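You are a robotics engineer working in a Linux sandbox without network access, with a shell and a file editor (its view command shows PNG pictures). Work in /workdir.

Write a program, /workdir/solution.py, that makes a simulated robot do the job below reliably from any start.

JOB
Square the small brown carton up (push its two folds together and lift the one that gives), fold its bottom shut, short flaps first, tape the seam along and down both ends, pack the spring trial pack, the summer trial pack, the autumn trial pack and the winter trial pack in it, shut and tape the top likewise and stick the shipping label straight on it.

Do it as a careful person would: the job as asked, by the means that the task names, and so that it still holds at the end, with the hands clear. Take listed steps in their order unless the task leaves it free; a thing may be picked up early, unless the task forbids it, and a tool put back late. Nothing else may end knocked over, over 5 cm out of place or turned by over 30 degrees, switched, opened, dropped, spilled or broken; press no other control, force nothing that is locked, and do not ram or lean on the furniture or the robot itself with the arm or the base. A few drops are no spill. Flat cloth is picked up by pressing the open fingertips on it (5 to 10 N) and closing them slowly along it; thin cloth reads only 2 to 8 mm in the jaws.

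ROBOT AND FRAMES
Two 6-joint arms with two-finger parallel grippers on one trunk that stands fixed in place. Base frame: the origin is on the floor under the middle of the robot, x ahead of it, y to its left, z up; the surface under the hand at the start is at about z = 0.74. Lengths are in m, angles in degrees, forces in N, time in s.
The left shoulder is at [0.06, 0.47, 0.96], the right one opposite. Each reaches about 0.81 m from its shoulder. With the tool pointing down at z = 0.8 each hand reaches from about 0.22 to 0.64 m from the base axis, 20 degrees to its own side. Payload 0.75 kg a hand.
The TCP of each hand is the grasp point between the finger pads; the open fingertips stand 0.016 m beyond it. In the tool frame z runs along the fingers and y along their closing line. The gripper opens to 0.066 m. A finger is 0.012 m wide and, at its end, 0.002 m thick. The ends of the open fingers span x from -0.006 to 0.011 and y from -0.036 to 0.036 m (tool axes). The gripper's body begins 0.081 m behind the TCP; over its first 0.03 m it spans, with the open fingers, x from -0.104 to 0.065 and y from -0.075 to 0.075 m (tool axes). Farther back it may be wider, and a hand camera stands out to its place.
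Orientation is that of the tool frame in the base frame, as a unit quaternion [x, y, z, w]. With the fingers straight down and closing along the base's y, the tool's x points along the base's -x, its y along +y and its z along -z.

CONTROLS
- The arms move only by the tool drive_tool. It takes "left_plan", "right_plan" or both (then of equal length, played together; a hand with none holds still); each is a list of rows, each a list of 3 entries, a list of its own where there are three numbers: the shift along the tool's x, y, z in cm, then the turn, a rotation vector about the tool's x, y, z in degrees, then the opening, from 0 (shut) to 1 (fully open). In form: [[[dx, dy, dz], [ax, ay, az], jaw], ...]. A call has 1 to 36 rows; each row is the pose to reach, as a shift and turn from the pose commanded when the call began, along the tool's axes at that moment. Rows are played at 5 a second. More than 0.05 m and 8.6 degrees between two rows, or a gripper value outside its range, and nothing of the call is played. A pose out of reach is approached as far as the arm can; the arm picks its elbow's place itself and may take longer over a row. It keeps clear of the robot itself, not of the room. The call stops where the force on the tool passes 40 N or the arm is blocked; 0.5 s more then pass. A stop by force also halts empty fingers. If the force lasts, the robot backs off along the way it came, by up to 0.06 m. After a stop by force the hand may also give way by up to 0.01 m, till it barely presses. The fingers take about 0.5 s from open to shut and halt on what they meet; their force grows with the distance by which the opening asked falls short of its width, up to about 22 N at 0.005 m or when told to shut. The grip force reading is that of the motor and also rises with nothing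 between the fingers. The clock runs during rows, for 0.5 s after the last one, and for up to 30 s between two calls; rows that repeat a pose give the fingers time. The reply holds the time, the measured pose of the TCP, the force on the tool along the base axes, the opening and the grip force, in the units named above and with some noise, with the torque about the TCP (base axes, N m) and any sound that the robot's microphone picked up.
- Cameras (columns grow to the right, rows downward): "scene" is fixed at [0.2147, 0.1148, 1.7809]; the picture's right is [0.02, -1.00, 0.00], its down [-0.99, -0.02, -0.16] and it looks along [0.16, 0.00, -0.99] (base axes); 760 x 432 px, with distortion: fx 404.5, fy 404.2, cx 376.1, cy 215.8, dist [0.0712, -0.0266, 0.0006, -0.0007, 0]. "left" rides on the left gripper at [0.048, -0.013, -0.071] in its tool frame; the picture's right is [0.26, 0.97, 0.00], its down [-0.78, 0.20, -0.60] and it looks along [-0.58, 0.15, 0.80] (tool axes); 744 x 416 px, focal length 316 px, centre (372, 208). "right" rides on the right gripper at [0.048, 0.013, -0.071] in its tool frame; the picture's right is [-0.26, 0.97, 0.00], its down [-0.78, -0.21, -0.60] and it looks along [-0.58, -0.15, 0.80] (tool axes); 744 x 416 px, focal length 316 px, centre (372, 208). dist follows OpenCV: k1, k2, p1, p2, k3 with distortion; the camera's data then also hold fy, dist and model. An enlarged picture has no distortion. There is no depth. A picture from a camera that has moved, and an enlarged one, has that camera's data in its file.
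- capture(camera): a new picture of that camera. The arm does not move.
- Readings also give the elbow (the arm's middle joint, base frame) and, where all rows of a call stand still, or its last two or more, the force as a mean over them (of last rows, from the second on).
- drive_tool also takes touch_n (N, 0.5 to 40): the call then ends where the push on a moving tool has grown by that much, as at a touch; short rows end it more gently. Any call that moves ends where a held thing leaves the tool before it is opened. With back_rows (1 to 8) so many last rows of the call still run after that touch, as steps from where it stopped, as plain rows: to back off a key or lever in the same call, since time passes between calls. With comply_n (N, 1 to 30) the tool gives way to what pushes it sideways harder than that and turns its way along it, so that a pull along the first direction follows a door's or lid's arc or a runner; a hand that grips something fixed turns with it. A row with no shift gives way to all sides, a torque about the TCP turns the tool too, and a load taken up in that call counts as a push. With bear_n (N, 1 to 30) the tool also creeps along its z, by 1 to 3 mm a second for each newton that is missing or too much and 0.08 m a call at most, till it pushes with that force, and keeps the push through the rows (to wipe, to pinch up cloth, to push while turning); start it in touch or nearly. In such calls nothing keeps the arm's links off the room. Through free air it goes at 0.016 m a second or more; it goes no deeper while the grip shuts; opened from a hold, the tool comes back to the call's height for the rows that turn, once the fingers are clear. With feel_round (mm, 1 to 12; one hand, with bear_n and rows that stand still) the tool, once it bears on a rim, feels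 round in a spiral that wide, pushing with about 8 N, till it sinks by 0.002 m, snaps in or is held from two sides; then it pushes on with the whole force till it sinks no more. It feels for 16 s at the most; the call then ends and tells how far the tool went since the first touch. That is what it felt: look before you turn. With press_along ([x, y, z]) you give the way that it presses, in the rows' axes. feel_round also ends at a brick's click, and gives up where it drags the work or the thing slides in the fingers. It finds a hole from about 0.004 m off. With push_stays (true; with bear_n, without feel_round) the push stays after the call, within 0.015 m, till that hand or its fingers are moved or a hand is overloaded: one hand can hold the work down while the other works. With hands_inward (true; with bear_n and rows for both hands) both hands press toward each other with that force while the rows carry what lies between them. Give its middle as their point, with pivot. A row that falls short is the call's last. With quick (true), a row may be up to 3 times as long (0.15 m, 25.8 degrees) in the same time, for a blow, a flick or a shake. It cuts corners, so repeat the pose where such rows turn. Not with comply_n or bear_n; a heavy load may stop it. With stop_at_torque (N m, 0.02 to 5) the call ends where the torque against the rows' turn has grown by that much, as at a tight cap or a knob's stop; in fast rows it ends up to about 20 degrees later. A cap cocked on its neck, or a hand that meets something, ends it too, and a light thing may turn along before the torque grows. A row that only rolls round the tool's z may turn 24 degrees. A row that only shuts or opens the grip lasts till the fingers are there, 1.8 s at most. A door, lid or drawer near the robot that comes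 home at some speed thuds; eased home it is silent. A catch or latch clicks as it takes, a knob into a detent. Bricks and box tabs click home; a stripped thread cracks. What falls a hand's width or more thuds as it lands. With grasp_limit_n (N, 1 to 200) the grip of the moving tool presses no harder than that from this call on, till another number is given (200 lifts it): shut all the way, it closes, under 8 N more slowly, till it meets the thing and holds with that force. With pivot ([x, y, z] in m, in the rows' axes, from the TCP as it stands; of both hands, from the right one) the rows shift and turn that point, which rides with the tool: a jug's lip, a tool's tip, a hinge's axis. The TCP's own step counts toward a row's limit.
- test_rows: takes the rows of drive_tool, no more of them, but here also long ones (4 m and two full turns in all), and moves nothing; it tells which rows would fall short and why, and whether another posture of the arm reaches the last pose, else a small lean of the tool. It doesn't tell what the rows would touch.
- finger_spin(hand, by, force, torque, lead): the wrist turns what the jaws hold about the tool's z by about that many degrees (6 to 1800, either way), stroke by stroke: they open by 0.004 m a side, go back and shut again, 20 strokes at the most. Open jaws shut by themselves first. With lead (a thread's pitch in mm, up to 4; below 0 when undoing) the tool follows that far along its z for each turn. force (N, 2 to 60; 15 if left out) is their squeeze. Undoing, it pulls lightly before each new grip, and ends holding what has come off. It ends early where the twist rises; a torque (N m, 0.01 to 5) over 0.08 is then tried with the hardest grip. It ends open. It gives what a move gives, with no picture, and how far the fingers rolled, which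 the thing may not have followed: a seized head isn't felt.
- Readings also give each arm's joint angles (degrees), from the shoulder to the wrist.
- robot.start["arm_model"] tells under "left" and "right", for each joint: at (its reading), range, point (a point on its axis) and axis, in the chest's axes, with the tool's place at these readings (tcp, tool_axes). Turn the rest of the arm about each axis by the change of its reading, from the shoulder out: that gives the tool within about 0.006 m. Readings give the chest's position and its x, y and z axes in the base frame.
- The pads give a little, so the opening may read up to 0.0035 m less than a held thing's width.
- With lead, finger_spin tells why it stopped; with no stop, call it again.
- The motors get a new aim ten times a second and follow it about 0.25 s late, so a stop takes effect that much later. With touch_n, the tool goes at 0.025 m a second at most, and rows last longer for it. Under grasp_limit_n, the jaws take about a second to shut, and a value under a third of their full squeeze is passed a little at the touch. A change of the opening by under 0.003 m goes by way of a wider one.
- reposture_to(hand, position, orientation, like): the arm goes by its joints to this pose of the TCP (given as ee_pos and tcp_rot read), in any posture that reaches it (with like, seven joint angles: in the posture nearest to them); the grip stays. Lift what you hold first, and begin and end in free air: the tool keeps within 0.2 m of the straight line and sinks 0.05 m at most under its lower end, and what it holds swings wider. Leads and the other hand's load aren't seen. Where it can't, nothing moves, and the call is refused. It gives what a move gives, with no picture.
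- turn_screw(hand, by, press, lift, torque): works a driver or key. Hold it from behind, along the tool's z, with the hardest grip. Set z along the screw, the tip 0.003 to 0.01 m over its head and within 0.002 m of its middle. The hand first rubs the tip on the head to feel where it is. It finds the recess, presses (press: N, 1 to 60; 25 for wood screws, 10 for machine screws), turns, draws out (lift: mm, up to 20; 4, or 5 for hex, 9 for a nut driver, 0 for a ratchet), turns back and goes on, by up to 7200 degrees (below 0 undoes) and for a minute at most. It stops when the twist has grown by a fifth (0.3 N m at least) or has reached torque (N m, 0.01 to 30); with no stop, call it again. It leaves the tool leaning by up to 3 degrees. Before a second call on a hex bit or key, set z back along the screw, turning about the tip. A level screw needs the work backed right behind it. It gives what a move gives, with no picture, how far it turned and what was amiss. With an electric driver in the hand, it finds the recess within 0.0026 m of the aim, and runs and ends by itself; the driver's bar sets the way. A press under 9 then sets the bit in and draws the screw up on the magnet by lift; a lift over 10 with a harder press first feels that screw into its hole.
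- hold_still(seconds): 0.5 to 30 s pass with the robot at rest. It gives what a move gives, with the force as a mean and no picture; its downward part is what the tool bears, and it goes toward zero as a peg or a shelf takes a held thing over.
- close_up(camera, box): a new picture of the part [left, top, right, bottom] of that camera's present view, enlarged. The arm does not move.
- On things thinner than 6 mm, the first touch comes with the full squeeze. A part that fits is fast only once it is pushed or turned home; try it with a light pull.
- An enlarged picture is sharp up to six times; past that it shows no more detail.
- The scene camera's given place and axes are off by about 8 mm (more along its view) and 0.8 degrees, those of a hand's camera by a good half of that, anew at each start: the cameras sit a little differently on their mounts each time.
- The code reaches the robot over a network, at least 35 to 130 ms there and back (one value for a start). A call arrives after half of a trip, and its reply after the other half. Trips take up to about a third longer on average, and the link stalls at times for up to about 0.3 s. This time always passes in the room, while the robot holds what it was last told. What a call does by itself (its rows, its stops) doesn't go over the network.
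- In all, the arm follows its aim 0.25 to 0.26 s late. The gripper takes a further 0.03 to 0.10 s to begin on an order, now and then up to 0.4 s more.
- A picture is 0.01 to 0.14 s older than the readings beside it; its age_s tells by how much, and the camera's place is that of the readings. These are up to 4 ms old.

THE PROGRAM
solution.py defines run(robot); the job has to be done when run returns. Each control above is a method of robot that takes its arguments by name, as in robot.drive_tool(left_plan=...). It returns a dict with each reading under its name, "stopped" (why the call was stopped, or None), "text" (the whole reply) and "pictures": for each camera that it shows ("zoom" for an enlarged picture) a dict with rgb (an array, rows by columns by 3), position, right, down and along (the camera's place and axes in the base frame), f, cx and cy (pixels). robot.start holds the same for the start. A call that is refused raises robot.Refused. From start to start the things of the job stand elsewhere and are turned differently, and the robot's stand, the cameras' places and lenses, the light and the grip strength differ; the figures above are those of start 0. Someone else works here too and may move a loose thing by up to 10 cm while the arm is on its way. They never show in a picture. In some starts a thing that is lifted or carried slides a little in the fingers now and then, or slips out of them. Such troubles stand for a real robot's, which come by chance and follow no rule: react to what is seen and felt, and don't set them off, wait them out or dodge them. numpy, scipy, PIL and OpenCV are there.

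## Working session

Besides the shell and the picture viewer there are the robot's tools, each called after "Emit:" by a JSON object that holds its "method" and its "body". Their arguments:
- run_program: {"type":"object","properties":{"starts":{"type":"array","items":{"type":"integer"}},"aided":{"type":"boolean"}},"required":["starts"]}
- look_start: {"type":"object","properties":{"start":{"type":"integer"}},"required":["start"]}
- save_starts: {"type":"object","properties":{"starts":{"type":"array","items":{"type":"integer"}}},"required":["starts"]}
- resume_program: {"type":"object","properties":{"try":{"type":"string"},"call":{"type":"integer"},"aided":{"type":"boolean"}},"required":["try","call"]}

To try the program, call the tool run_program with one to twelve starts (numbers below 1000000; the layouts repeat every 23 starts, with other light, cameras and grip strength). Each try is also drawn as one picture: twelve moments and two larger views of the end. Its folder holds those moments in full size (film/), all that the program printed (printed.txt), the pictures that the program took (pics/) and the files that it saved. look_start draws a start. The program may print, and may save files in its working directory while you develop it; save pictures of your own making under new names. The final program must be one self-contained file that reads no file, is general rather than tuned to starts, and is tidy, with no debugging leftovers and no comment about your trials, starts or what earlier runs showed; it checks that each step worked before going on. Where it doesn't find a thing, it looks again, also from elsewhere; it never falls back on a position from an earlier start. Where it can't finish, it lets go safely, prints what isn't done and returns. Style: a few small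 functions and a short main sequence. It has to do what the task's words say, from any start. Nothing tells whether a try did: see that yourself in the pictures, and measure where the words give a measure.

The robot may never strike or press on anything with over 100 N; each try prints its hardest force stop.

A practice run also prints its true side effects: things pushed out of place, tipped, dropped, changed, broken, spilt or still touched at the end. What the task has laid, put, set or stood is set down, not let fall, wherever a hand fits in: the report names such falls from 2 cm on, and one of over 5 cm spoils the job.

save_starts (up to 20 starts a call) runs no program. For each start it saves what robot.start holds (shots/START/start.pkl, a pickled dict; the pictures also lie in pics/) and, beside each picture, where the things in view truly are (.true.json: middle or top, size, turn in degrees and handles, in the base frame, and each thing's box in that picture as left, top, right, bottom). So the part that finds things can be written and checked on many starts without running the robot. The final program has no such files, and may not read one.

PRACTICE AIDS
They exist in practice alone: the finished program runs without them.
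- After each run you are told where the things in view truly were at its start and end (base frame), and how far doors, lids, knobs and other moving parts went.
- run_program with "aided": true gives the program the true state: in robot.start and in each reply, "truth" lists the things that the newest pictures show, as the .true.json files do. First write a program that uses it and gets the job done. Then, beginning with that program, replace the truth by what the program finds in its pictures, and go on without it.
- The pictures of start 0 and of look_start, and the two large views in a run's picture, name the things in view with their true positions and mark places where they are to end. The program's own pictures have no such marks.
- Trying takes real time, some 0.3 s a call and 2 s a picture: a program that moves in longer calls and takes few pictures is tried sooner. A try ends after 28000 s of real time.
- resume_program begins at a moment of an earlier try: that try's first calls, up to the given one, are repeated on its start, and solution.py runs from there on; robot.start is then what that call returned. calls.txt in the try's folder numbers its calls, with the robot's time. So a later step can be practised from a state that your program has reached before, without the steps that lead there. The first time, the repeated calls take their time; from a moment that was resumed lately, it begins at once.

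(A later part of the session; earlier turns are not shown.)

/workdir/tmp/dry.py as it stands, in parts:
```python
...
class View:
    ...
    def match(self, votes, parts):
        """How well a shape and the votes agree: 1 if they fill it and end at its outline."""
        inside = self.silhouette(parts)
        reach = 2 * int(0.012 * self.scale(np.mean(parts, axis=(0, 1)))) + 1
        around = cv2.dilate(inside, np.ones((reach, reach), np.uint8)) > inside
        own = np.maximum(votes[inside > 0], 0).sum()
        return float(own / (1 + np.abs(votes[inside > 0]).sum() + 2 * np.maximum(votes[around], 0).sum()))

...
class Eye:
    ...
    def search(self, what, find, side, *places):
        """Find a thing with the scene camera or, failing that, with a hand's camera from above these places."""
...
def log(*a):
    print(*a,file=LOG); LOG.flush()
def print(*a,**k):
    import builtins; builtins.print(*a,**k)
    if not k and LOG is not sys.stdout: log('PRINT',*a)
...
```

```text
truly, parts that move: small brown carton left wall turns from 90 (shut) to 0 (open) degrees: 2 at the start, 2 to 135 on the way, 89.8 at the end; small brown carton left bottom flap turns from 90 (shut) to 0 (open) degrees: 0 at the start, -5.9 to 104.7 on the way, 89.7 at the end; small brown carton left top flap turns from 90 (shut) to 0 (open) degrees: 0 at the start, 0 to 98.2 on the way, 90 at the end; small brown carton front bottom flap turns from 90 (shut) to 0 (open) degrees: 0 at the start, 0 to 90.3 on the way, 90 at the end; small brown carton front top flap turns from 90 (shut) to 0 (open) degrees: 0 at the start, -52.1 to 90.3 on the way, 90.3 at the end; small brown carton back wall turns from 90 (shut) to 0 (open) degrees: 178 at the start, 45 to 178 on the way, 90.2 at the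 end; small brown carton back bottom flap turns from 90 (shut) to 0 (open) degrees: 0 at the start, -0.4 to 90.3 on the way, 90 at the end; small brown carton back top flap turns from 90 (shut) to 0 (open) degrees: 0 at the start, -6 to 90.3 on the way, 89.4 at the end
pack: the winter pack has slipped out of the fingers
The label lies 1.0 degrees off the carton's length.

start 266: the program ran to its end; ended at 1267 s after 731 calls; force stops 0; side effects: none; picture: runs/099_start266/film.png
truly, at the start (base frame, m): spring trial pack middle [0.492, 0.397, 0.76], turned -111.0 degrees; small brown carton inside top [0.477, -0.011, 0.818], turned 170.0 degrees; summer trial pack middle [0.332, 0.201, 0.76], turned -103.0 degrees; autumn trial pack middle [0.311, 0.329, 0.76], turned 144.0 degrees; winter trial pack middle [0.474, 0.22, 0.76], turned -144.0 degrees; shipping label middle [0.613, 0.222, 0.815], turned -72.0 degrees; small brown carton back wall middle [0.321, -0.028, 0.751], turned to 178.0 degrees (shut 90.0, open 0.0); small brown carton back bottom flap middle [0.337, 0.059, 0.751], turned to 0.0 degrees (shut 90.0, open 0.0); small brown carton back top flap middle [0.306, -0.116, 0.751], turned to 0.0 degrees (shut 90.0, open 0.0); small brown carton right top flap middle [0.272, -0.106, 0.744], turned to -0.0 degrees (shut 90.0, open 0.0); small brown carton front bottom flap middle [0.484, 0.033, 0.742], turned to 0.0 degrees (shut 90.0, open 0.0); small brown carton left wall middle [0.504, -0.061, 0.748], turned to 2.0 degrees (shut 90.0, open 0.0); small brown carton front top flap middle [0.454, -0.142, 0.742], turned to 0.0 degrees (shut 90.0, open 0.0); small brown carton left bottom flap middle [0.518, 0.023, 0.748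], turned to 0.0 degrees (shut 90.0, open 0.0); small brown carton left top flap middle [0.489, -0.144, 0.748], turned to 0.0 degrees (shut 90.0, open 0.0); label feeder middle [0.637, 0.23, 0.777], turned -72.0 degrees
truly, at the end (base frame, m): small brown carton middle [0.431, -0.085, 0.792], turned -47.0 degrees; shipping label middle [0.393, -0.123, 0.845], turned -139.0 degrees; red tape gun middle [0.499, -0.489, 0.769], turned 13.0 degrees
truly, parts that move: small brown carton back wall turns from 90 (shut) to 0 (open) degrees: 178 at the start, 45 to 178 on the way, 90.8 at the end; small brown carton back bottom flap turns from 90 (shut) to 0 (open) degrees: 0 at the start, -1.3 to 90.3 on the way, 90 at the end; small brown carton back top flap turns from 90 (shut) to 0 (open) degrees: 0 at the start, -3.2 to 90.3 on the way, 89.9 at the end; small brown carton right top flap turns from 90 (shut) to 0 (open) degrees: -0 at the start, -0.2 to 98 on the way, 90 at the end; small brown carton front bottom flap turns from 90 (shut) to 0 (open) degrees: 0 at the start, -1.5 to 90.3 on the way, 90 at the end; small brown carton left wall turns from 90 (shut) to 0 (open) degrees: 2 at the start, 2 to 135 on the way, 89.2 at the end; small brown carton front top flap turns from 90 (shut) to 0 (open) degrees: 0 at the start, -50.7 to 90.3 on the way, 90.3 at the end; small brown carton left bottom flap turns from 90 (shut) to 0 (open) degrees: 0 at the start, -7.9 to 104.3 on the way, 89.7 at the end
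pack: the summer pack has slipped out of the fingers
pack: a finger has come down on the autumn pack
pack: a finger has come down on the autumn pack
pack: a finger has come down on the winter pack
The label lies 1.8 degrees off the carton's length.

start 267: the program ran to its end; ended at 390 s after 240 calls; force stops 0; side effects: none; picture: runs/099_start267/film.png
truly, at the start (base frame, m): small brown carton middle [0.462, -0.097, 0.742], turned -69.0 degrees; spring trial pack middle [0.413, 0.293, 0.76], turned -151.0 degrees; small brown carton inside top [0.42, -0.113, 0.818], turned -69.0 degrees; summer trial pack middle [0.403, 0.133, 0.76], turned -70.0 degrees; autumn trial pack middle [0.547, 0.334, 0.76], turned -167.0 degrees; winter trial pack middle [0.548, 0.189, 0.76], turned -131.0 degrees; shipping label middle [0.674, 0.184, 0.815], turned -108.0 degrees; small brown carton left bottom flap middle [0.37, -0.094, 0.748], turned to 0.0 degrees (shut 90.0, open 0.0); small brown carton left wall middle [0.449, -0.064, 0.748], turned to 2.0 degrees (shut 90.0, open 0.0); small brown carton front bottom flap middle [0.379, -0.129, 0.742], turned to 0.0 degrees (shut 90.0, open 0.0); small brown carton left top flap middle [0.528, -0.033, 0.748], turned to 0.0 degrees (shut 90.0, open 0.0); small brown carton front top flap middle [0.545, -0.065, 0.742], turned to 0.0 degrees (shut 90.0, open 0.0); small brown carton back bottom flap middle [0.433, -0.268, 0.751], turned to 0.0 degrees (shut 90.0, open 0.0); small brown carton back wall middle [0.516, -0.236, 0.751], turned to 178.0 degrees (shut 90.0, open 0.0); small brown carton back top flap middle [0.599, -0.204, 0.751], turned to 0.0 degrees (shut 90.0, open 0.0)
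truly, at the end (base frame, m): small brown carton middle [0.434, -0.046, 0.742], turned -96.0 degrees; spring trial pack middle [0.413, 0.293, 0.76], turned -151.0 degrees; small brown carton inside top [0.389, -0.041, 0.818], turned -96.0 degrees; summer trial pack middle [0.435, 0.412, 0.76], turned -91.0 degrees; autumn trial pack middle [0.547, 0.334, 0.76], turned -167.0 degrees; winter trial pack middle [0.514, 0.226, 0.76], turned 180.0 degrees; shipping label middle [0.674, 0.184, 0.815], turned -108.0 degrees; small brown carton right bottom flap middle [0.33, -0.221, 0.744], turned to 0.0 degrees (shut 90.0, open 0.0); small brown carton back bottom flap middle [0.329, -0.185, 0.751], turned to 0.0 degrees (shut 90.0, open 0.0); red tape gun middle [0.512, -0.476, 0.769], turned -7.0 degrees; small brown carton right wall middle [0.414, -0.23, 0.744], turned to 2.0 degrees (shut 90.0, open 0.0); small brown carton back wall middle [0.418, -0.195, 0.751], turned to 178.0 degrees (shut 90.0, open 0.0); small brown carton back top flap middle [0.506, -0.204, 0.751], turned to 0.0 degrees (shut 90.0, open 0.0)
truly, parts that move: small brown carton left bottom flap turns from 90 (shut) to 0 (open) degrees: 0 at the start, 0 to 0 on the way, 0 at the end; small brown carton left wall turns from 90 (shut) to 0 (open) degrees: 2 at the start, 2 to 2 on the way, 2 at the end; small brown carton front bottom flap turns from 90 (shut) to 0 (open) degrees: 0 at the start, 0 to 0.1 on the way, 0.1 at the end; small brown carton left top flap turns from 90 (shut) to 0 (open) degrees: 0 at the start, 0 to 0 on the way, 0 at the end; small brown carton front top flap turns from 90 (shut) to 0 (open) degrees: 0 at the start, 0 to 0.1 on the way, 0.1 at the end; small brown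 carton back bottom flap turns from 90 (shut) to 0 (open) degrees: 0 at the start, 0 to 0 on the way, 0 at the end; small brown carton back wall turns from 90 (shut) to 0 (open) degrees: 178 at the start, 178 to 178 on the way, 178 at the end; small brown carton back top flap turns from 90 (shut) to 0 (open) degrees: 0 at the start, 0 to 0 on the way, 0 at the end
square up: stopped in row 3 (left hand): the arm was blocked (hand on something outside); the commanded pose is now the measured one
square up: stopped in row 2 (left hand): the arm was blocked (hand on something outside); the commanded pose is now the measured one
square up: stopped in row 1 (left hand): the arm was blocked (hand on something outside); the commanded pose is now the measured one
square up: stopped in row 2 (left hand): the arm was blocked (hand on something outside); the commanded pose is now the measured one

start 268: the program ran to its end; ended at 1770 s after 1075 calls; force stops 0; side effects: none; picture: runs/099_start268/film.png
truly, at the start (base frame, m): small brown carton middle [0.459, -0.066, 0.742], turned -104.0 degrees; spring trial pack middle [0.283, 0.343, 0.76], turned -18.0 degrees; small brown carton inside top [0.416, -0.055, 0.818], turned -104.0 degrees; summer trial pack middle [0.338, 0.15, 0.76], turned -15.0 degrees; autumn trial pack middle [0.476, 0.328, 0.76], turned -133.0 degrees; winter trial pack middle [0.464, 0.158, 0.76], turned -41.0 degrees; shipping label middle [0.617, 0.159, 0.815], turned -76.0 degrees; small brown carton left bottom flap middle [0.385, -0.011, 0.748], turned to 0.0 degrees (shut 90.0, open 0.0); small brown carton front bottom flap middle [0.373, -0.044, 0.742], turned to 0.0 degrees (shut 90.0, open 0.0); small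 brown carton left wall middle [0.468, -0.032, 0.748], turned to 2.0 degrees (shut 90.0, open 0.0); small brown carton back bottom flap middle [0.336, -0.19, 0.751], turned to 0.0 degrees (shut 90.0, open 0.0); small brown carton back wall middle [0.422, -0.211, 0.751], turned to 178.0 degrees (shut 90.0, open 0.0); small brown carton left top flap middle [0.55, -0.053, 0.748], turned to 0.0 degrees (shut 90.0, open 0.0); small brown carton front top flap middle [0.545, -0.088, 0.742], turned to 0.0 degrees (shut 90.0, open 0.0); small brown carton back top flap middle [0.508, -0.233, 0.751], turned to 0.0 degrees (shut 90.0, open 0.0); label feeder middle [0.642, 0.165, 0.777], turned -76.0 degrees
truly, at the end (base frame, m): small brown carton middle [0.423, -0.082, 0.792], turned -49.0 degrees; spring trial pack middle [0.415, -0.173, 0.767], turned 40.0 degrees; autumn trial pack middle [0.418, -0.17, 0.807], turned 40.0 degrees; winter trial pack middle [0.342, -0.081, 0.807], turned -141.0 degrees; shipping label middle [0.617, 0.159, 0.815], turned -76.0 degrees; small brown carton back top flap middle [0.331, -0.164, 0.867], turned to 52.1 degrees (shut 90.0, open 0.0); small brown carton right top flap middle [0.413, -0.189, 0.841], turned to 87.7 degrees (shut 90.0, open 0.0); small brown carton back wall middle [0.308, -0.184, 0.792], turned to 90.9 degrees (shut 90.0, open 0.0); small brown carton right wall middle [0.439, -0.217, 0.792], turned to 89.1 degrees (shut 90.0, open 0.0); red tape gun middle [0.505, -0.443, 0.769], turned 28.0 degrees; small brown carton front top flap middle [0.4, -0.101, 0.866], turned to 52.2 degrees (shut 90.0, open 0.0); small brown carton left top flap middle [0.317, -0.077, 0.841], turned to 87.7 degrees (shut 90.0,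 open 0.0)
truly, parts that move: small brown carton left bottom flap turns from 90 (shut) to 0 (open) degrees: 0 at the start, -8.4 to 104.5 on the way, 89.7 at the end; small brown carton front bottom flap turns from 90 (shut) to 0 (open) degrees: 0 at the start, 0 to 90.3 on the way, 90 at the end; small brown carton left wall turns from 90 (shut) to 0 (open) degrees: 2 at the start, 2 to 135 on the way, 89.1 at the end; small brown carton back bottom flap turns from 90 (shut) to 0 (open) degrees: 0 at the start, 0 to 90.3 on the way, 90 at the end; small brown carton back wall turns from 90 (shut) to 0 (open) degrees: 178 at the start, 45 to 178 on the way, 90.9 at the end; small brown carton left top flap turns from 90 (shut) to 0 (open) degrees: 0 at the start, -0.1 to 98.1 on the way, 87.7 at the end; small brown carton front top flap turns from 90 (shut) to 0 (open) degrees: 0 at the start, -44.8 to 90.3 on the way, 52.2 at the end; small brown carton back top flap turns from 90 (shut) to 0 (open) degrees: 0 at the start, -4.5 to 90.3 on the way, 52.1 at the end
set aside: the fingers do not get at the winter pack
square up: the fold has not given
tape seam: the tape does not stick
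tape seam: the tape gun does not sit well in the hand
tape seam: the tape gun has slipped out of the fingers
tape seam: the tape does not stick
tape seam: the tape does not stick
tape seam: the tape does not stick

start 269: the program ran to its end; ended at 1157 s after 652 calls; force stops 0; side effects: none; picture: runs/099_start269/film.png
truly, at the start (base frame, m): small brown carton middle [0.362, -0.102, 0.742], turned -94.0 degrees; spring trial pack middle [0.298, 0.165, 0.76], turned -164.0 degrees; small brown carton inside top [0.317, -0.099, 0.818], turned -94.0 degrees; summer trial pack middle [0.489, 0.309, 0.76], turned -56.0 degrees; autumn trial pack middle [0.506, 0.165, 0.76], turned 118.0 degrees; winter trial pack middle [0.321, 0.291, 0.76], turned 90.0 degrees; shipping label middle [0.615, 0.195, 0.815], turned -99.0 degrees; small brown carton left bottom flap middle [0.279, -0.062, 0.748], turned to 0.0 degrees (shut 90.0, open 0.0); small brown carton front bottom flap middle [0.273, -0.096, 0.742], turned to 0.0 degrees (shut 90.0, open 0.0); small brown carton left wall middle [0.364, -0.067, 0.748], turned to 2.0 degrees (shut 90.0, open 0.0); small brown carton left top flap middle [0.449, -0.073, 0.748], turned to 0.0 degrees (shut 90.0, open 0.0); label feeder middle [0.641, 0.191, 0.777], turned -99.0 degrees; small brown carton front top flap middle [0.45, -0.108, 0.742], turned to 0.0 degrees (shut 90.0, open 0.0); small brown carton back bottom flap middle [0.263, -0.246, 0.751], turned to 0.0 degrees (shut 90.0, open 0.0); small brown carton back wall middle [0.352, -0.252, 0.751], turned to 178.0 degrees (shut 90.0, open 0.0); small brown carton back top flap middle [0.44, -0.258, 0.751], turned to 0.0 degrees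 (shut 90.0, open 0.0)
truly, at the end (base frame, m): small brown carton middle [0.429, -0.09, 0.792], turned -47.0 degrees; shipping label middle [0.396, -0.127, 0.845], turned -137.0 degrees; red tape gun middle [0.45, -0.511, 0.769], turned 12.0 degrees; small brown carton back wall middle [0.318, -0.196, 0.792], turned to 90.9 degrees (shut 90.0, open 0.0); small brown carton back top flap middle [0.346, -0.17, 0.843], turned to 89.9 degrees (shut 90.0, open 0.0); small brown carton right top flap middle [0.423, -0.198, 0.839], turned to 90.0 degrees (shut 90.0, open 0.0); small brown carton right wall middle [0.449, -0.225, 0.792], turned to 89.1 degrees (shut 90.0, open 0.0)
truly, parts that move: small brown carton left bottom flap turns from 90 (shut) to 0 (open) degrees: 0 at the start, -4.7 to 104.7 on the way, 89.7 at the end; small brown carton front bottom flap turns from 90 (shut) to 0 (open) degrees: 0 at the start, -1.2 to 90.3 on the way, 90 at the end; small brown carton left wall turns from 90 (shut) to 0 (open) degrees: 2 at the start, 2 to 135 on the way, 89.1 at the end; small brown carton left top flap turns from 90 (shut) to 0 (open) degrees: 0 at the start, 0 to 98 on the way, 90 at the end; small brown carton front top flap turns from 90 (shut) to 0 (open) degrees: 0 at the start, -50.3 to 90.3 on the way, 90.3 at the end; small brown carton back bottom flap turns from 90 (shut) to 0 (open) degrees: 0 at the start, -0.7 to 90.3 on the way, 90 at the end; small brown carton back wall turns from 90 (shut) to 0 (open) degrees: 178 at the start, 45 to 178 on the way, 90.9 at the end; small brown carton back top flap turns from 90 (shut) to 0 (open) degrees: 0 at the start, -3.8 to 90.3 on the way, 89.9 at the end
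The label lies 0.3 degrees off the carton's length.

start 270: the program ran to its end; ended at 1037 s after 625 calls; force stops 0; side effects: none; picture: runs/099_start270/film.png
truly, at the start (base frame, m): small brown carton middle [0.45, -0.045, 0.742], turned -90.0 degrees; spring trial pack middle [0.491, 0.368, 0.76], turned -33.0 degrees; small brown carton inside top [0.405, -0.045, 0.818], turned -90.0 degrees; summer trial pack middle [0.389, 0.096, 0.76], turned 90.0 degrees; autumn trial pack middle [0.331, 0.26, 0.76], turned -12.0 degrees; winter trial pack middle [0.502, 0.12, 0.76], turned -88.0 degrees; shipping label middle [0.605, 0.23, 0.815], turned -90.0 degrees; small brown carton left bottom flap middle [0.365, -0.01, 0.748], turned to 0.0 degrees (shut 90.0, open 0.0); small brown carton front bottom flap middle [0.361, -0.045, 0.742], turned to 0.0 degrees (shut 90.0, open 0.0); small brown carton left wall middle [0.45, -0.01, 0.748], turned to 2.0 degrees (shut 90.0, open 0.0); small brown carton back bottom flap middle [0.361, -0.195, 0.751], turned to 0.0 degrees (shut 90.0, open 0.0); small brown carton left top flap middle [0.535, -0.01, 0.748], turned to 0.0 degrees (shut 90.0, open 0.0); small brown carton back wall middle [0.45, -0.195, 0.751], turned to 178.0 degrees (shut 90.0, open 0.0); small brown carton front top flap middle [0.539, -0.045, 0.742], turned to 0.0 degrees (shut 90.0, open 0.0); small brown carton back top flap middle [0.539, -0.195, 0.751], turned to 0.0 degrees (shut 90.0, open 0.0); label feeder middle [0.631, 0.23, 0.777], turned -90.0 degrees
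truly, at the end (base frame, m): small brown carton middle [0.296, -0.177, 0.866], turned -52.0 degrees; spring trial pack middle [0.491, 0.368, 0.76], turned -33.0 degrees; small brown carton inside top [0.356, -0.13, 0.911], turned -52.0 degrees; summer trial pack middle [0.452, 0.257, 0.76], turned 60.0 degrees; autumn trial pack middle [0.331, 0.26, 0.76], turned -12.0 degrees; winter trial pack middle [0.374, 0.4, 0.76], turned -61.0 degrees; shipping label middle [0.605, 0.23, 0.815], turned -90.0 degrees; small brown carton right bottom flap middle [0.403, -0.188, 0.913], turned to 90.0 degrees (shut 90.0, open 0.0); small brown carton front bottom flap middle [0.326, -0.154, 0.917], turned to 90.3 degrees (shut 90.0, open 0.0); small brown carton right wall middle [0.426, -0.218, 0.866], turned to 89.2 degrees (shut 90.0, open 0.0); small brown carton front top flap middle [0.296, -0.177, 0.778], turned to 0.6 degrees (shut 90.0, open 0.0); small brown carton back bottom flap middle [0.388, -0.107, 0.917], turned to 90.3 degrees (shut 90.0, open 0.0); small brown carton right top flap middle [0.426, -0.218, 0.782], turned to -0.0 degrees (shut 90.0, open 0.0); red tape gun middle [0.494, -0.453, 0.769], turned 17.0 degrees; small brown carton left bottom flap middle [0.311, -0.073, 0.913], turned to 90.0 degrees (shut 90.0, open 0.0); small brown carton back wall middle [0.418, -0.084, 0.866], turned to 90.8 degrees (shut 90.0, open 0.0)
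truly, parts that move: small brown carton left bottom flap turns from 90 (shut) to 0 (open) degrees: 0 at the start, -5.1 to 104.4 on the way, 90 at the end; small brown carton front bottom flap turns from 90 (shut) to 0 (open) degrees: 0 at the start, 0 to 90.3 on the way, 90.3 at the end; small brown carton left wall turns from 90 (shut) to 0 (open) degrees: 2 at the start, 2 to 135 on the way, 89.2 at the end; small brown carton back bottom flap turns from 90 (shut) to 0 (open) degrees: 0 at the start, 0 to 90.3 on the way, 90.3 at the end; small brown carton left top flap turns from 90 (shut) to 0 (open) degrees: 0 at the start, 0 to 1.8 on the way, 0.7 at the end; small brown carton back wall turns from 90 (shut) to 0 (open) degrees: 178 at the start, 45 to 178 on the way, 90.8 at the end; small brown carton front top flap turns from 90 (shut) to 0 (open) degrees: 0 at the start, -2.3 to 4.1 on the way, 0.6 at the end; small brown carton back top flap turns from 90 (shut) to 0 (open) degrees: 0 at the start, -3.2 to 1.2 on the way, 1 at the end
tape seam: the tape does not run down both ends
tape seam: the tape does not stick
tape seam: the tape does not stick
tape seam: the tape does not stick

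start 271: the program ran to its end; ended at 1055 s after 608 calls; force stops 0; side effects: none; picture: runs/099_start271/film.png
truly, at the start (base frame, m): small brown carton middle [0.406, -0.092, 0.742], turned -67.0 degrees; spring trial pack middle [0.382, 0.418, 0.76], turned 66.0 degrees; small brown carton inside top [0.365, -0.11, 0.818], turned -67.0 degrees; summer trial pack middle [0.458, 0.211, 0.76], turned -89.0 degrees; autumn trial pack middle [0.318, 0.137, 0.76], turned 31.0 degrees; winter trial pack middle [0.381, 0.31, 0.76], turned 60.0 degrees; shipping label middle [0.588, 0.171, 0.815], turned -94.0 degrees; small brown carton left wall middle [0.392, -0.06, 0.748], turned to 2.0 degrees (shut 90.0, open 0.0); small brown carton left bottom flap middle [0.314, -0.093, 0.748], turned to 0.0 degrees (shut 90.0, open 0.0); small brown carton left top flap middle [0.47, -0.027, 0.748], turned to 0.0 degrees (shut 90.0, open 0.0); small brown carton front bottom flap middle [0.324, -0.127, 0.742], turned to 0.0 degrees (shut 90.0, open 0.0); small brown carton front top flap middle [0.487, -0.057, 0.742], turned to 0.0 degrees (shut 90.0, open 0.0); small brown carton back wall middle [0.465, -0.23, 0.751], turned to 178.0 degrees (shut 90.0, open 0.0); small brown carton back bottom flap middle [0.383, -0.265, 0.751], turned to 0.0 degrees (shut 90.0, open 0.0); small brown carton back top flap middle [0.546, -0.195, 0.751], turned to 0.0 degrees (shut 90.0, open 0.0); label feeder middle [0.614, 0.17, 0.777], turned -94.0 degrees
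truly, at the end (base frame, m): small brown carton middle [0.444, -0.087, 0.792], turned -47.0 degrees; shipping label middle [0.417, -0.126, 0.845], turned -137.0 degrees; red tape gun middle [0.447, -0.427, 0.769], turned 21.0 degrees; small brown carton back top flap middle [0.361, -0.168, 0.843], turned to 90.0 degrees (shut 90.0, open 0.0); small brown carton back wall middle [0.334, -0.194, 0.792], turned to 90.7 degrees (shut 90.0, open 0.0); small brown carton right top flap middle [0.439, -0.195, 0.839], turned to 90.0 degrees (shut 90.0, open 0.0); small brown carton right wall middle [0.466, -0.222, 0.792], turned to 89.3 degrees (shut 90.0, open 0.0); small brown carton front top flap middle [0.417, -0.114, 0.843], turned to 90.3 degrees (shut 90.0, open 0.0); small brown carton left top flap middle [0.339, -0.087, 0.839], turned to 90.0 degrees (shut 90.0, open 0.0); small brown carton back bottom flap middle [0.361, -0.168, 0.742], turned to 90.0 degrees (shut 90.0, open 0.0); small brown carton left wall middle [0.312, -0.059, 0.792], turned to 89.3 degrees (shut 90.0, open 0.0)
truly, parts that move: small brown carton left wall turns from 90 (shut) to 0 (open) degrees: 2 at the start, 2 to 135 on the way, 89.3 at the end; small brown carton left bottom flap turns from 90 (shut) to 0 (open) degrees: 0 at the start, -7 to 105.4 on the way, 89.7 at the end; small brown carton left top flap turns from 90 (shut) to 0 (open) degrees: 0 at the start, 0 to 98.1 on the way, 90 at the end; small brown carton front bottom flap turns from 90 (shut) to 0 (open) degrees: 0 at the start, 0 to 90.3 on the way, 90 at the end; small brown carton front top flap turns from 90 (shut) to 0 (open) degrees: 0 at the start, -54.4 to 90.3 on the way, 90.3 at the end; small brown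 carton back wall turns from 90 (shut) to 0 (open) degrees: 178 at the start, 45 to 178 on the way, 90.7 at the end; small brown carton back bottom flap turns from 90 (shut) to 0 (open) degrees: 0 at the start, 0 to 90.3 on the way, 90 at the end; small brown carton back top flap turns from 90 (shut) to 0 (open) degrees: 0 at the start, -3.8 to 90.3 on the way, 90 at the end
pack: a finger has come down on the winter pack
The label lies 0.1 degrees off the carton's length.

start 272: the program ran to its end; ended at 385 s after 230 calls; force stops 0; side effects: none; picture: runs/099_start272/film.png
truly, at the start (base frame, m): small brown carton middle [0.434, -0.071, 0.742], turned -62.0 degrees; spring trial pack middle [0.413, 0.264, 0.76], turned -78.0 degrees; small brown carton inside top [0.395, -0.091, 0.818], turned -62.0 degrees; summer trial pack middle [0.383, 0.127, 0.76], turned 3.0 degrees; autumn trial pack middle [0.527, 0.279, 0.76], turned -93.0 degrees; winter trial pack middle [0.493, 0.145, 0.76], turned -29.0 degrees; shipping label middle [0.664, 0.191, 0.815], turned -101.0 degrees; small brown carton left bottom flap middle [0.343, -0.079, 0.748], turned to 0.0 degrees (shut 90.0, open 0.0); small brown carton front bottom flap middle [0.356, -0.112, 0.742], turned to 0.0 degrees (shut 90.0, open 0.0); small brown carton left wall middle [0.418, -0.04, 0.748], turned to 2.0 degrees (shut 90.0, open 0.0); small brown carton back bottom flap middle [0.425, -0.245, 0.751], turned to 0.0 degrees (shut 90.0, open 0.0); small brown carton left top flap middle [0.493, 0.0, 0.748], turned to 0.0 degrees (shut 90.0, open 0.0); small brown carton back wall middle [0.504, -0.203, 0.751], turned to 178.0 degrees (shut 90.0, open 0.0);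 small brown carton front top flap middle [0.513, -0.029, 0.742], turned to 0.0 degrees (shut 90.0, open 0.0); small brown carton back top flap middle [0.583, -0.162, 0.751], turned to 0.0 degrees (shut 90.0, open 0.0); label feeder middle [0.689, 0.186, 0.777], turned -101.0 degrees
truly, at the end (base frame, m): small brown carton middle [0.434, -0.071, 0.742], turned -62.0 degrees; spring trial pack middle [0.413, 0.264, 0.76], turned -78.0 degrees; small brown carton inside top [0.395, -0.091, 0.818], turned -62.0 degrees; summer trial pack middle [0.383, 0.127, 0.76], turned 3.0 degrees; autumn trial pack middle [0.527, 0.279, 0.76], turned -93.0 degrees; winter trial pack middle [0.493, 0.145, 0.76], turned -29.0 degrees; shipping label middle [0.664, 0.191, 0.815], turned -101.0 degrees; small brown carton back bottom flap middle [0.425, -0.245, 0.751], turned to 0.0 degrees (shut 90.0, open 0.0); small brown carton right bottom flap middle [0.445, -0.274, 0.744], turned to -0.0 degrees (shut 90.0, open 0.0); red tape gun middle [0.524, -0.424, 0.769], turned 33.0 degrees; small brown carton back wall middle [0.504, -0.203, 0.751], turned to 178.0 degrees (shut 90.0, open 0.0); small brown carton front bottom flap middle [0.356, -0.112, 0.742], turned to 0.0 degrees (shut 90.0, open 0.0)
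truly, parts that move: small brown carton left bottom flap turns from 90 (shut) to 0 (open) degrees: 0 at the start, 0 to 0 on the way, 0 at the end; small brown carton front bottom flap turns from 90 (shut) to 0 (open) degrees: 0 at the start, 0 to 0 on the way, 0 at the end; small brown carton left wall turns from 90 (shut) to 0 (open) degrees: 2 at the start, 2 to 2 on the way, 2 at the end; small brown carton back bottom flap turns from 90 (shut) to 0 (open) degrees: 0 at the start, 0 to 0 on the way, 0 at the end; small brown carton left top flap turns from 90 (shut) to 0 (open) degrees: 0 at the start, 0 to 0 on the way, 0 at the end; small brown carton back wall turns from 90 (shut) to 0 (open) degrees: 178 at the start, 178 to 178 on the way, 178 at the end; small brown carton front top flap turns from 90 (shut) to 0 (open) degrees: 0 at the start, 0 to 0 on the way, 0 at the end; small brown carton back top flap turns from 90 (shut) to 0 (open) degrees: 0 at the start, 0 to 0 on the way, 0 at the end
set aside: the fingers do not get at the summer pack
set aside: the fingers do not get at the summer pack
set aside: the fingers do not get at the summer pack
set aside: the fingers do not get at the summer pack

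start 273: the program ran to its end; ended at 1207 s after 755 calls; force stops 0; side effects: none; picture: runs/099_start273/film.png
truly, at the start (base frame, m): spring trial pack middle [0.305, 0.27, 0.76], turned -88.0 degrees; small brown carton inside top [0.355, -0.045, 0.818], turned -90.0 degrees; summer trial pack middle [0.377, 0.191, 0.76], turned -106.0 degrees; autumn trial pack middle [0.43, 0.27, 0.76], turned -91.0 degrees; winter trial pack middle [0.441, 0.348, 0.76], turned 96.0 degrees; shipping label middle [0.555, 0.23, 0.815], turned -90.0 degrees; small brown carton left bottom flap middle [0.315, -0.01, 0.748], turned to 0.0 degrees (shut 90.0, open 0.0); small brown carton front bottom flap middle [0.311, -0.045, 0.742], turned to 0.0 degrees (shut 90.0, open 0.0); small brown carton left wall middle [0.4, -0.01, 0.748], turned to 2.0 degrees (shut 90.0, open 0.0); label feeder middle [0.581, 0.23, 0.777], turned -90.0 degrees; small brown carton back bottom flap middle [0.311, -0.195, 0.751], turned to 0.0 degrees (shut 90.0, open 0.0); small brown carton left top flap middle [0.485, -0.01, 0.748], turned to 0.0 degrees (shut 90.0, open 0.0); small brown carton front top flap middle [0.489, -0.045, 0.742], turned to 0.0 degrees (shut 90.0, open 0.0); small brown carton back wall middle [0.4, -0.195, 0.751], turned to 178.0 degrees (shut 90.0, open 0.0); small brown carton back top flap middle [0.489, -0.195, 0.751], turned to 0.0 degrees (shut 90.0, open 0.0)
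truly, at the end (base frame, m): small brown carton middle [0.323, -0.198, 0.866], turned -43.0 degrees; spring trial pack middle [0.305, 0.27, 0.76], turned -88.0 degrees; small brown carton inside top [0.376, -0.142, 0.911], turned -43.0 degrees; summer trial pack middle [0.309, 0.383, 0.76], turned -120.0 degrees; autumn trial pack middle [0.43, 0.27, 0.76], turned -91.0 degrees; winter trial pack middle [0.441, 0.348, 0.76], turned 96.0 degrees; shipping label middle [0.555, 0.23, 0.815], turned -90.0 degrees; small brown carton front bottom flap middle [0.349, -0.17, 0.917], turned to 89.6 degrees (shut 90.0, open 0.0); small brown carton right bottom flap middle [0.432, -0.194, 0.913], turned to 90.0 degrees (shut 90.0, open 0.0); small brown carton right wall middle [0.459, -0.221, 0.866], turned to 87.7 degrees (shut 90.0, open 0.0); red tape gun middle [0.455, -0.51, 0.769], turned 24.0 degrees; small brown carton front top flap middle [0.324, -0.197, 0.778], turned to 1.4 degrees (shut 90.0, open 0.0); small brown carton back bottom flap middle [0.407, -0.118, 0.917], turned to 90.3 degrees (shut 90.0, open 0.0); small brown carton left bottom flap middle [0.323, -0.094, 0.913], turned to 90.0 degrees (shut 90.0, open 0.0); small brown carton right top flap middle [0.459, -0.221, 0.782], turned to 0.6 degrees (shut 90.0, open 0.0); small brown carton left wall middle [0.297, -0.067, 0.866], turned to 87.7 degrees (shut 90.0, open 0.0)
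truly, parts that move: small brown carton left bottom flap turns from 90 (shut) to 0 (open) degrees: 0 at the start, -8 to 104.7 on the way, 90 at the end; small brown carton front bottom flap turns from 90 (shut) to 0 (open) degrees: 0 at the start, 0 to 90.3 on the way, 89.6 at the end; small brown carton left wall turns from 90 (shut) to 0 (open) degrees: 2 at the start, 2 to 135 on the way, 87.7 at the end; small brown carton back bottom flap turns from 90 (shut) to 0 (open) degrees: 0 at the start, 0 to 90.3 on the way, 90.3 at the end; small brown carton left top flap turns from 90 (shut) to 0 (open) degrees: 0 at the start, 0 to 1.9 on the way, 0.6 at the end; small brown carton front top flap turns from 90 (shut) to 0 (open) degrees: 0 at the start, -2.8 to 5.3 on the way, 1.4 at the end; small brown carton back wall turns from 90 (shut) to 0 (open) degrees: 178 at the start, 45 to 178 on the way, 92.3 at the end; small brown carton back top flap turns from 90 (shut) to 0 (open) degrees: 0 at the start, -3.7 to 0.3 on the way, -1.1 at the end
tape seam: the tape gun has slipped out of the fingers
tape seam: the tape does not run down both ends
tape seam: the tape does not run down both ends
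tape seam: the tape does not run down both ends
tape seam: the tape does not run down both ends

start 274: the program ran to its end; ended at 1691 s after 1030 calls; force stops 0; side effects: none; picture: runs/099_start274/film.png
truly, at the start (base frame, m): spring trial pack middle [0.394, 0.375, 0.76], turned 46.0 degrees; small brown carton inside top [0.368, -0.083, 0.818], turned -82.0 degrees; summer trial pack middle [0.333, 0.224, 0.76], turned -175.0 degrees; autumn trial pack middle [0.417, 0.261, 0.76], turned 5.0 degrees; winter trial pack middle [0.439, 0.14, 0.76], turned -23.0 degrees; shipping label middle [0.543, 0.276, 0.815], turned -89.0 degrees; small brown carton left bottom flap middle [0.323, -0.054, 0.748], turned to 0.0 degrees (shut 90.0, open 0.0); label feeder middle [0.569, 0.277, 0.777], turned -89.0 degrees; small brown carton front bottom flap middle [0.324, -0.089, 0.742], turned to 0.0 degrees (shut 90.0, open 0.0); small brown carton left wall middle [0.407, -0.042, 0.748], turned to 2.0 degrees (shut 90.0, open 0.0); small brown carton back bottom flap middle [0.344, -0.238, 0.751], turned to 0.0 degrees (shut 90.0, open 0.0); small brown carton left top flap middle [0.491, -0.031, 0.748], turned to 0.0 degrees (shut 90.0, open 0.0); small brown carton back wall middle [0.432, -0.226, 0.751], turned to 178.0 degrees (shut 90.0, open 0.0); small brown carton front top flap middle [0.5, -0.065, 0.742], turned to 0.0 degrees (shut 90.0, open 0.0); small brown carton right bottom flap middle [0.353, -0.272, 0.744], turned to -0.0 degrees (shut 90.0, open 0.0); small brown carton right wall middle [0.437, -0.261, 0.744], turned to 2.0 degrees (shut 90.0, open 0.0)
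truly, at the end (base frame, m): small brown carton middle [0.444, -0.097, 0.792], turned -47.0 degrees; shipping label middle [0.543, 0.276, 0.815], turned -89.0 degrees; red tape gun middle [0.477, -0.4, 0.769], turned 24.0 degrees; label feeder middle [0.569, 0.277, 0.777], turned -89.0 degrees; small brown carton back wall middle [0.332, -0.202, 0.792], turned to 90.7 degrees (shut 90.0, open 0.0); small brown carton back top flap middle [0.36, -0.176, 0.843], turned to 89.8 degrees (shut 90.0, open 0.0); small brown carton right top flap middle [0.437, -0.204, 0.839], turned to 89.9 degrees (shut 90.0, open 0.0); small brown carton right wall middle [0.464, -0.232, 0.792], turned to 89.3 degrees (shut 90.0, open 0.0)
truly, parts that move: small brown carton left bottom flap turns from 90 (shut) to 0 (open) degrees: 0 at the start, -9.6 to 105.1 on the way, 89.7 at the end; small brown carton front bottom flap turns from 90 (shut) to 0 (open) degrees: 0 at the start, -1.4 to 90.3 on the way, 90 at the end; small brown carton left wall turns from 90 (shut) to 0 (open) degrees: 2 at the start, 2 to 135 on the way, 89.3 at the end; small brown carton back bottom flap turns from 90 (shut) to 0 (open) degrees: 0 at the start, -1.5 to 90.3 on the way, 90 at the end; small brown carton left top flap turns from 90 (shut) to 0 (open) degrees: 0 at the start, 0 to 98 on the way, 89.9 at the end; small brown carton back wall turns from 90 (shut) to 0 (open) degrees: 178 at the start, 45 to 178 on the way, 90.7 at the end; small brown carton front top flap turns from 90 (shut) to 0 (open) degrees: 0 at the start, -50.3 to 90.3 on the way, 90.3 at the end; small brown carton right bottom flap turns from 90 (shut) to 0 (open) degrees: -0 at the start, -8.4 to 103.8 on the way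, 89.7 at the end
set aside: a finger has come down on the winter pack
tape seam: the tape does not run down both ends
tape seam: the tape does not run down both ends
tape seam: the tape does not run down both ends
tape seam: the tape does not run down both ends
```

```bash
cd /workdir; cat > tmp/w3.py <<'E'
import re,glob,sys
for r in sorted(glob.glob('runs/%s_*'%sys.argv[1])):
    out=''; state=None; F=[]; U=[]
    for l in open(r+'/log.txt'):
        m=re.match(r'   #(\d+) (want \[ *(-?\d+) +(-?\d+) +(-?\d+)\])?',l)
        if 'snap' in l and state: out+='s'
        if l.startswith('==') and 'taping' in l: out+='\n  '+l.split()[4]; state=None
        if l.startswith('PRINT tape'): out+=' !'+l[21:40]; state=None
        if m:
            rd=re.search(r'read \[ *(-?\d+) +(-?\d+) +(-?\d+)\].*F \[ *(-?\d+)',l)
            if state=='wall' and m.group(3)!='125' and F: out+='(u%d F%d)'%(sorted(U)[len(U)//2],sorted(F)[len(F)//2]); F=[]; U=[]
            if m.group(3)=='125':
                if state!='wall': out+='\n     #%s R '%m.group(1)
                state='wall'; out+= 'r' if 'RIP' in l else '.'; F.append(int(rd.group(4))); U.append(int(rd.group(1)))
            elif m.group(3)=='-125':
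                if state!='far': out+=' L '
                state='far'; out+= 'r' if 'RIP' in l else '.'
            elif m.group(3):
                if state!='top': out+=' T '
                state='top'; out+= 'r' if 'RIP' in l else '.'
            elif 'RIP' in l: out+='+'
        if l.startswith('  wall'): out+=' '+l.split()[1][0]+l.split()[2]
    print(r[14:],out)
E
python3 tmp/w3.py 099
```

```text
242 
  bottom
     #250 R .........(u96 F8).........(u88 F7) T r.rr.r.r.rr..r.rr.r.r L r....s.... l#####################........... r####............................ !tape does not run d
     #381 R .........(u87 F8).........(u82 F6) T .......... !tape does not stick
     #483 R .........(u95 F8).........(u82 F7) T .......... !tape does not stick
     #572 R .........(u86 F8).........(u81 F6) T .......... !tape does not stick
255 
  bottom
     #264 R .........(u100 F8).........(u88 F8)+ T ...r.rr.r.r.r.r.r.rr.+ L rr.....s.. l############################.... r#####........................... !tape does not run d
     #396 R .........(u101 F9).........(u84 F7) T .......... !tape does not stick
     #491 R .........(u99 F8).........(u79 F6) T .......... !tape does not stick
     #578 R .........(u101 F8).........(u83 F7) T .......... !tape does not stick
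265 
  bottom
     #241 R ..rr.r.r.(u107 F9) T ..rr.r.r.r.r.r.rr.r.r L r......r.s l########################........ r#########################.......
  top
     #512 R r.srr..r.r(u111 F10) T ..rr.r.r.r.r.rr.r.r.r L r.....rsr.s l#########################....... r################################
266 
  bottom
     #250 R ...rr..rr(u112 F9) T ..r.rr.r.r..rr.r.r.rr L rr...r...s l##################.............. r###########################.....
  top
     #617 R r.srr..r.r(u109 F9) T ..r.rr.r.r.r.r.rr.r.r L r.....rsr.s l#######################......... r################################
267 
268 
  bottom
     #348 R .........(u95 F9).........(u84 F8) T .......... !tape does not stick
     #449 R ..r..r..r(u109 F9) T ..r.rr.r.r.r.r.rr..rr L r.r.r..r.s l################################ r############################....
  top
     #705 R .........(u97 F9).........(u121 F18) !tape gun does not s !tape gun has slippe
     #827 R .........(u93 F8).........(u87 F8) T .......... !tape does not stick
     #921 R .........(u95 F9).........(u90 F8) T .......... !tape does not stick
     #1015 R .........(u99 F9).........(u95 F9) T .......... !tape does not stick
269 
  bottom
     #243 R ..rr.r..s.(u98 F8) T r..rr.r.rr.r.r.r.r.rr L r....s.... l##################.............. r#########################.......
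  top
     #547 R rrsrr.r.r.(u103 F9) T ..r.r.rr.r.r.r.rr.r.r L r.....rsrrs l..#####################......... r################################
270 
  bottom
     #237 R .........(u99 F8).........(u88 F7) T r.rr.r.r.r.r.rr.r.r.r L r....s.... l####################............ r#######......................... !tape does not run d
     #370 R .........(u94 F7).........(u86 F7) T .......... !tape does not stick
     #470 R .........(u87 F7).........(u83 F7) T .......... !tape does not stick
     #566 R .........(u88 F8).........(u80 F7) T .......... !tape does not stick
271 
  bottom
     #233 R ...r.r..r(u114 F10) T r.rr.r.r.r.r.r.rr.r.r L rr..r...rs l.######################......... r#########################.......
  top
     #499 R r.rsr.r.r.(u114 F10) T r.rr.r.r.r.r.rr.r.r.r L r......rsrs l...###################.......... r################################
272 
273 
  bottom !tape gun has slippe
     #265 R .........(u96 F8).........(u84 F7)+ T ..r.rr.r.r.r.r.r.rr.r L r....s.... l######################.......... r####............................ !tape does not run d
     #400 R .........(u103 F9)+s.........(u88 F8) T r.rr.r.r.r.r.r.rr.r.r L r.....s... l######################.......... r####............................ !tape does not run d
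     #529 R .........(u100 F9)+s.........(u87 F8)+ T ..rr.r.r.r.r.r.rr.r.r L r.....s... l.#####################.......... r####............................ !tape does not run d
     #658 R .........(u103 F9).........(u88 F8)+ T ..r.rr.r.r.r.r.rr.r.r L r.....s... l#############################... r####............................ !tape does not run d
274 
  bottom
     #240 R ..r.r....(u102 F9).........(u93 F8) T r.r.rr.r.r.r..rr.rr.r L r.....r.s. l########################........ r###########################.....
  top
     #526 R r.r.....s.(u99 F8)r.......s.(u88 F8) T r.rr..rr.r.r.r.r.rr.rs L ......... l####................##.......... !tape does not run d
     #659 R r.......s.(u96 F9)r.......s.(u90 F8) T r.rr.r.r.r.r.r.rr.r.rs L ......... l.###...............###.......... !tape does not run d
     #794 R r.r.....s.(u100 F9)rr......s.(u89 F8) T r.rr.r.r.r.r.r.rr.r.rs L ......... l..##................###......... !tape does not run d
     #931 R r........s(u102 F9)r.......s.(u91 F8) T r.rr.r.r.r.r.r.rr.r.rs L r........ l.#################..###......... r########...............######### !tape does not run d
```

```bash
cd /workdir; awk '/== 8 taping/,/== 9 /' runs/099_start255/log.txt | cut -c1-130 | sed -n '10,62p;105,175p' | grep -v "want \[-\?[0-9 ][0-9] 3 14"
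```

```text
   #255 read [97 -5 22]  F [ 2  5 -2] 
   #256 read [98 -5 26]  F [-1 -2 -6] 
  held_gun #257 0.474 -0.227 -4 10.0 m0.95 0.4s
   #258 read [99 -4 33]  F [-1 -4 -7] 
   #259 read [99 -4 31]  F [ 0 -4 -7] 
  held_gun #260 0.465 -0.240 -35 10.0 m0.95 0.4s
   #261 read [165 -1 35]  F [-4 -5 -7] 
   #262 read [158 -1 -20]  F [-7 -4 -5] 
   #263 read [145 -2 -60]  F [ 4  2 -4] 
   #264 want [125 0 -56] err [ 1 1 12] read [116 -1 -58]  F [15  5 -6] 
   #265 want [125 0 -49] err [ 2 0 14] read [113 0 -50]  F [ 9  0 -6] 
   #266 want [125 0 -42] err [ 3 -1 12] read [107 1 -33]  F [ 9  1 -8] 
   #267 want [125 0 -36] err [ 3 -1 9] read [103 1 -20]  F [ 8  1 -6] 
   #268 want [125 0 -29] err [ 4 -2 5] read [100 2 -7]  F [ 8  1 -8] 
   #269 want [125 0 -22] err [ 4 -2 5] read [97 2 5]  F [ 8  1 -7] 
   #270 want [125 0 -16] err [ 5 -1 7] read [93 1 14]  F [ 8  1 -8] 
   #271 want [125 0 -9] err [ 5 -1 4] read [91 1 26]  F [ 8  0 -8] 
   #272 want [125 0 -2] err [ 5 -1 0] read [91 1 36]  F [ 8  0 -6] 
   #273 read [139 2 22]  F [ 6  5 -4] 
   #274 read [99 3 26]  F [ 1  6 -1] 
   #275 read [100 2 28]  F [ 1  6 -3] 
  held_gun #276 0.463 -0.243 -83 0.789 m0.97 0.4s
   #277 read [99 -2 28]  F [ 2  6 -2] 
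  held_gun #278 0.470 -0.234 -47 1.0 m0.96 0.4s
   #279 read [164 -3 38]  F [-4 -4 -7] 
   #280 read [157 -3 -17]  F [-6 -5 -4] 
   #281 read [145 -4 -52]  F [ 2  0 -3] 
   #282 read [143 -2 -54]  F [ 1  1 -3] 
   #283 want [125 0 -56] err [ 3 1 26] read [104 -1 -59]  F [12  5 -5] 
   #284 want [125 0 -49] err [ 4 -1 20] read [101 1 -41]  F [ 5  1 -7] 
   #285 want [125 0 -42] err [ 5 -2 14] read [ 93 2 -22]  F [ 7  2 -8] 
   #286 want [125 0 -36] err [ 5 -2 8] read [90 2 -5]  F [ 6  0 -8] 
   #287 want [125 0 -29] err [ 6 -2 6] read [88 2 6]  F [ 8  1 -7] 
   #288 want [125 0 -22] err [ 6 -1 4] read [87 1 16]  F [ 8  0 -8] 
   #289 want [125 0 -16] err [ 6 -1 1] read [86 1 27]  F [ 8  0 -8] 
   #290 want [125 0 -9] err [ 6 -1 0] read [86 1 36]  F [ 7  0 -8] 
   #291 want [125 0 -2] err [ 6 -2 -1] read [86 2 43]  F [ 8  0 -8] 
   #292 read [135 2 22]  F [ 6  5 -3] 
   #293 read [111 0 29]  F [ 3  4 -2] 
   #294 read [105 1 32]  F [2 3 1] RIP
  held_gun #295 0.472 -0.234 -21 5.0 m0.95 0.4s
   #296 read [90 0 34]  F [-1 -3 -6] 
   #297 read [92 0 34]  F [-2 -4 -3] 
  held_gun #298 0.464 -0.230 -40 6.0 m0.96 0.4s
   #299 read [95 1 34]  F [ 0 -2 -2] 
   #300 read [98 5 33]  F [-1  1  3] 
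   #301 want [100 3 14] err [ -1 -13 -18] read [102 16 29]  F [ 0  1 19] 
  gun #377 0.466 -0.447 16 m0.96 0.9s
  stays 0.89 [-0.0003  0.003   0.8847]
   #388 read [98 -7 21]  F [ 2  6 -2] 
   #389 read [99 -4 30]  F [-1 -3 -7] 
  held_gun #390 0.480 -0.226 -13 7.0 m0.91 0.4s
   #391 read [100 -3 33]  F [-1 -5 -7] 
  held_gun #392 0.466 -0.243 -27 10.0 m0.94 0.4s
   #393 read [162 -3 39]  F [-5 -5 -7] 
   #394 read [156 -3 -17]  F [-6 -5 -6] 
   #395 read [143 -3 -56]  F [ 4  4 -4] 
   #396 want [125 0 -56] err [1 4 9] read [116 -4 -55]  F [15  5 -4] 
   #397 want [125 0 -49] err [ 2 1 13] read [114 -1 -49]  F [10  1 -7] 
   #398 want [125 0 -42] err [ 3 -1 12] read [107 1 -34]  F [ 9  1 -8] 
   #399 want [125 0 -36] err [3 0 6] read [105 0 -19]  F [ 7  1 -7] 
   #400 want [125 0 -29] err [ 4 -2 8] read [101 2 -10]  F [ 9  2 -8] 
   #401 want [125 0 -22] err [ 4 -1 5] read [99 1 3]  F [ 7  1 -7] 
   #402 want [125 0 -16] err [ 5 -1 3] read [95 1 15]  F [ 7  0 -7] 
   #403 want [125 0 -9] err [ 5 -2 5] read [91 2 24]  F [ 9  1 -7] 
   #404 want [125 0 -2] err [ 5 -1 3] read [90 1 34]  F [ 8  0 -7] 
   #405 read [138 0 25]  F [ 6  6 -2] 
   #406 read [99 1 29]  F [ 1  6 -1] 
  held_gun #407 0.478 -0.229 -74 3.0 m0.97 0.4s
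   #408 read [164 -4 38]  F [-4 -3 -7] 
   #409 read [154 -1 -17]  F [-5 -3 -4] 
   #410 read [144 -3 -50]  F [ 1  0 -2] 
   #411 read [142 -1 -53]  F [ 1  1 -2] 
   #412 want [125 0 -56] err [ 4 0 30] read [101 0 -59]  F [11  4 -5] 
   #413 want [125 0 -49] err [ 4 0 23] read [ 95 0 -39]  F [ 6  1 -8] 
   #414 want [125 0 -42] err [ 5 0 15] read [ 89 0 -17]  F [ 6  0 -7] 
   #415 want [125 0 -36] err [ 6 -2 8] read [87 2 -1]  F [ 7  1 -8] 
   #416 want [125 0 -29] err [ 6 -1 5] read [84 1 12]  F [ 7  0 -8] 
   #417 want [125 0 -22] err [ 6 -2 3] read [83 2 22]  F [ 8  2 -7] 
   #418 want [125 0 -16] err [ 6 -1 1] read [82 1 31]  F [ 7  1 -8] 
   #419 want [125 0 -9] err [ 6 -1 0] read [82 1 40]  F [ 7  0 -8] 
   #420 want [125 0 -2] err [ 6 -1 1] read [82 1 46]  F [ 8  2 -8] 
   #421 read [137 1 20]  F [ 7  5 -3] 
   #422 read [106 2 29]  F [3 5 1] 
   #423 read [103 1 30]  F [3 5 0] 
  held_gun #424 0.471 -0.239 -48 2.0 m0.87 0.4s
   #425 read [101 -2 29]  F [2 3 0] 
   #426 want [100 3 14] err [-10 12 9] read [109 -9 8]  F [ 3  0 -1] 
   #436 read [50 -4 40]  F [ 5  1 -7] 
   #437 read [163 -3 45]  F [-3 -3 -7] 
PRINT tape seam: the tape does not stick
  box #450 folded 0.357 -0.138 -46 [78. 78.] m0.96 0.6s
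  box #452 folded 0.354 -0.134 -46 [77. 76.] m0.97 0.5s
  box #459 folded 0.373 -0.134 -43 [80. 80.] m0.96 0.6s
  box #461 folded 0.372 -0.132 -43 [85. 73.] m0.94 0.6s
  box #469 shut 0.373 -0.135 -43 [88. 87.] m0.97 0.5s
   astride -14 7
  gun #471 0.489 -0.434 21 m0.95 0.9s
  stays 0.9 [-0.001   0.0038  1.3611]
   #482 read [96 -5 22]  F [ 1  6 -2] 
   #483 read [99 -5 26]  F [ 0 -2 -6] 
  held_gun #484 0.484 -0.222 -17 7.0 m0.93 0.6s
   #485 read [101 -3 33]  F [-1 -5 -7] 
  held_gun #486 0.470 -0.240 -26 10.0 m0.94 0.6s
   #487 read [164 -4 37]  F [-5 -5 -6] 
   #488 read [157 -3 -18]  F [-7 -5 -5] 
   #489 read [145 -5 -57]  F [ 4  3 -3] 
   #490 read [142 -2 -57]  F [ 3  2 -4] 
   #491 want [125 0 -56] err [ 2 2 12] read [114 -2 -55]  F [15  6 -6] 
```

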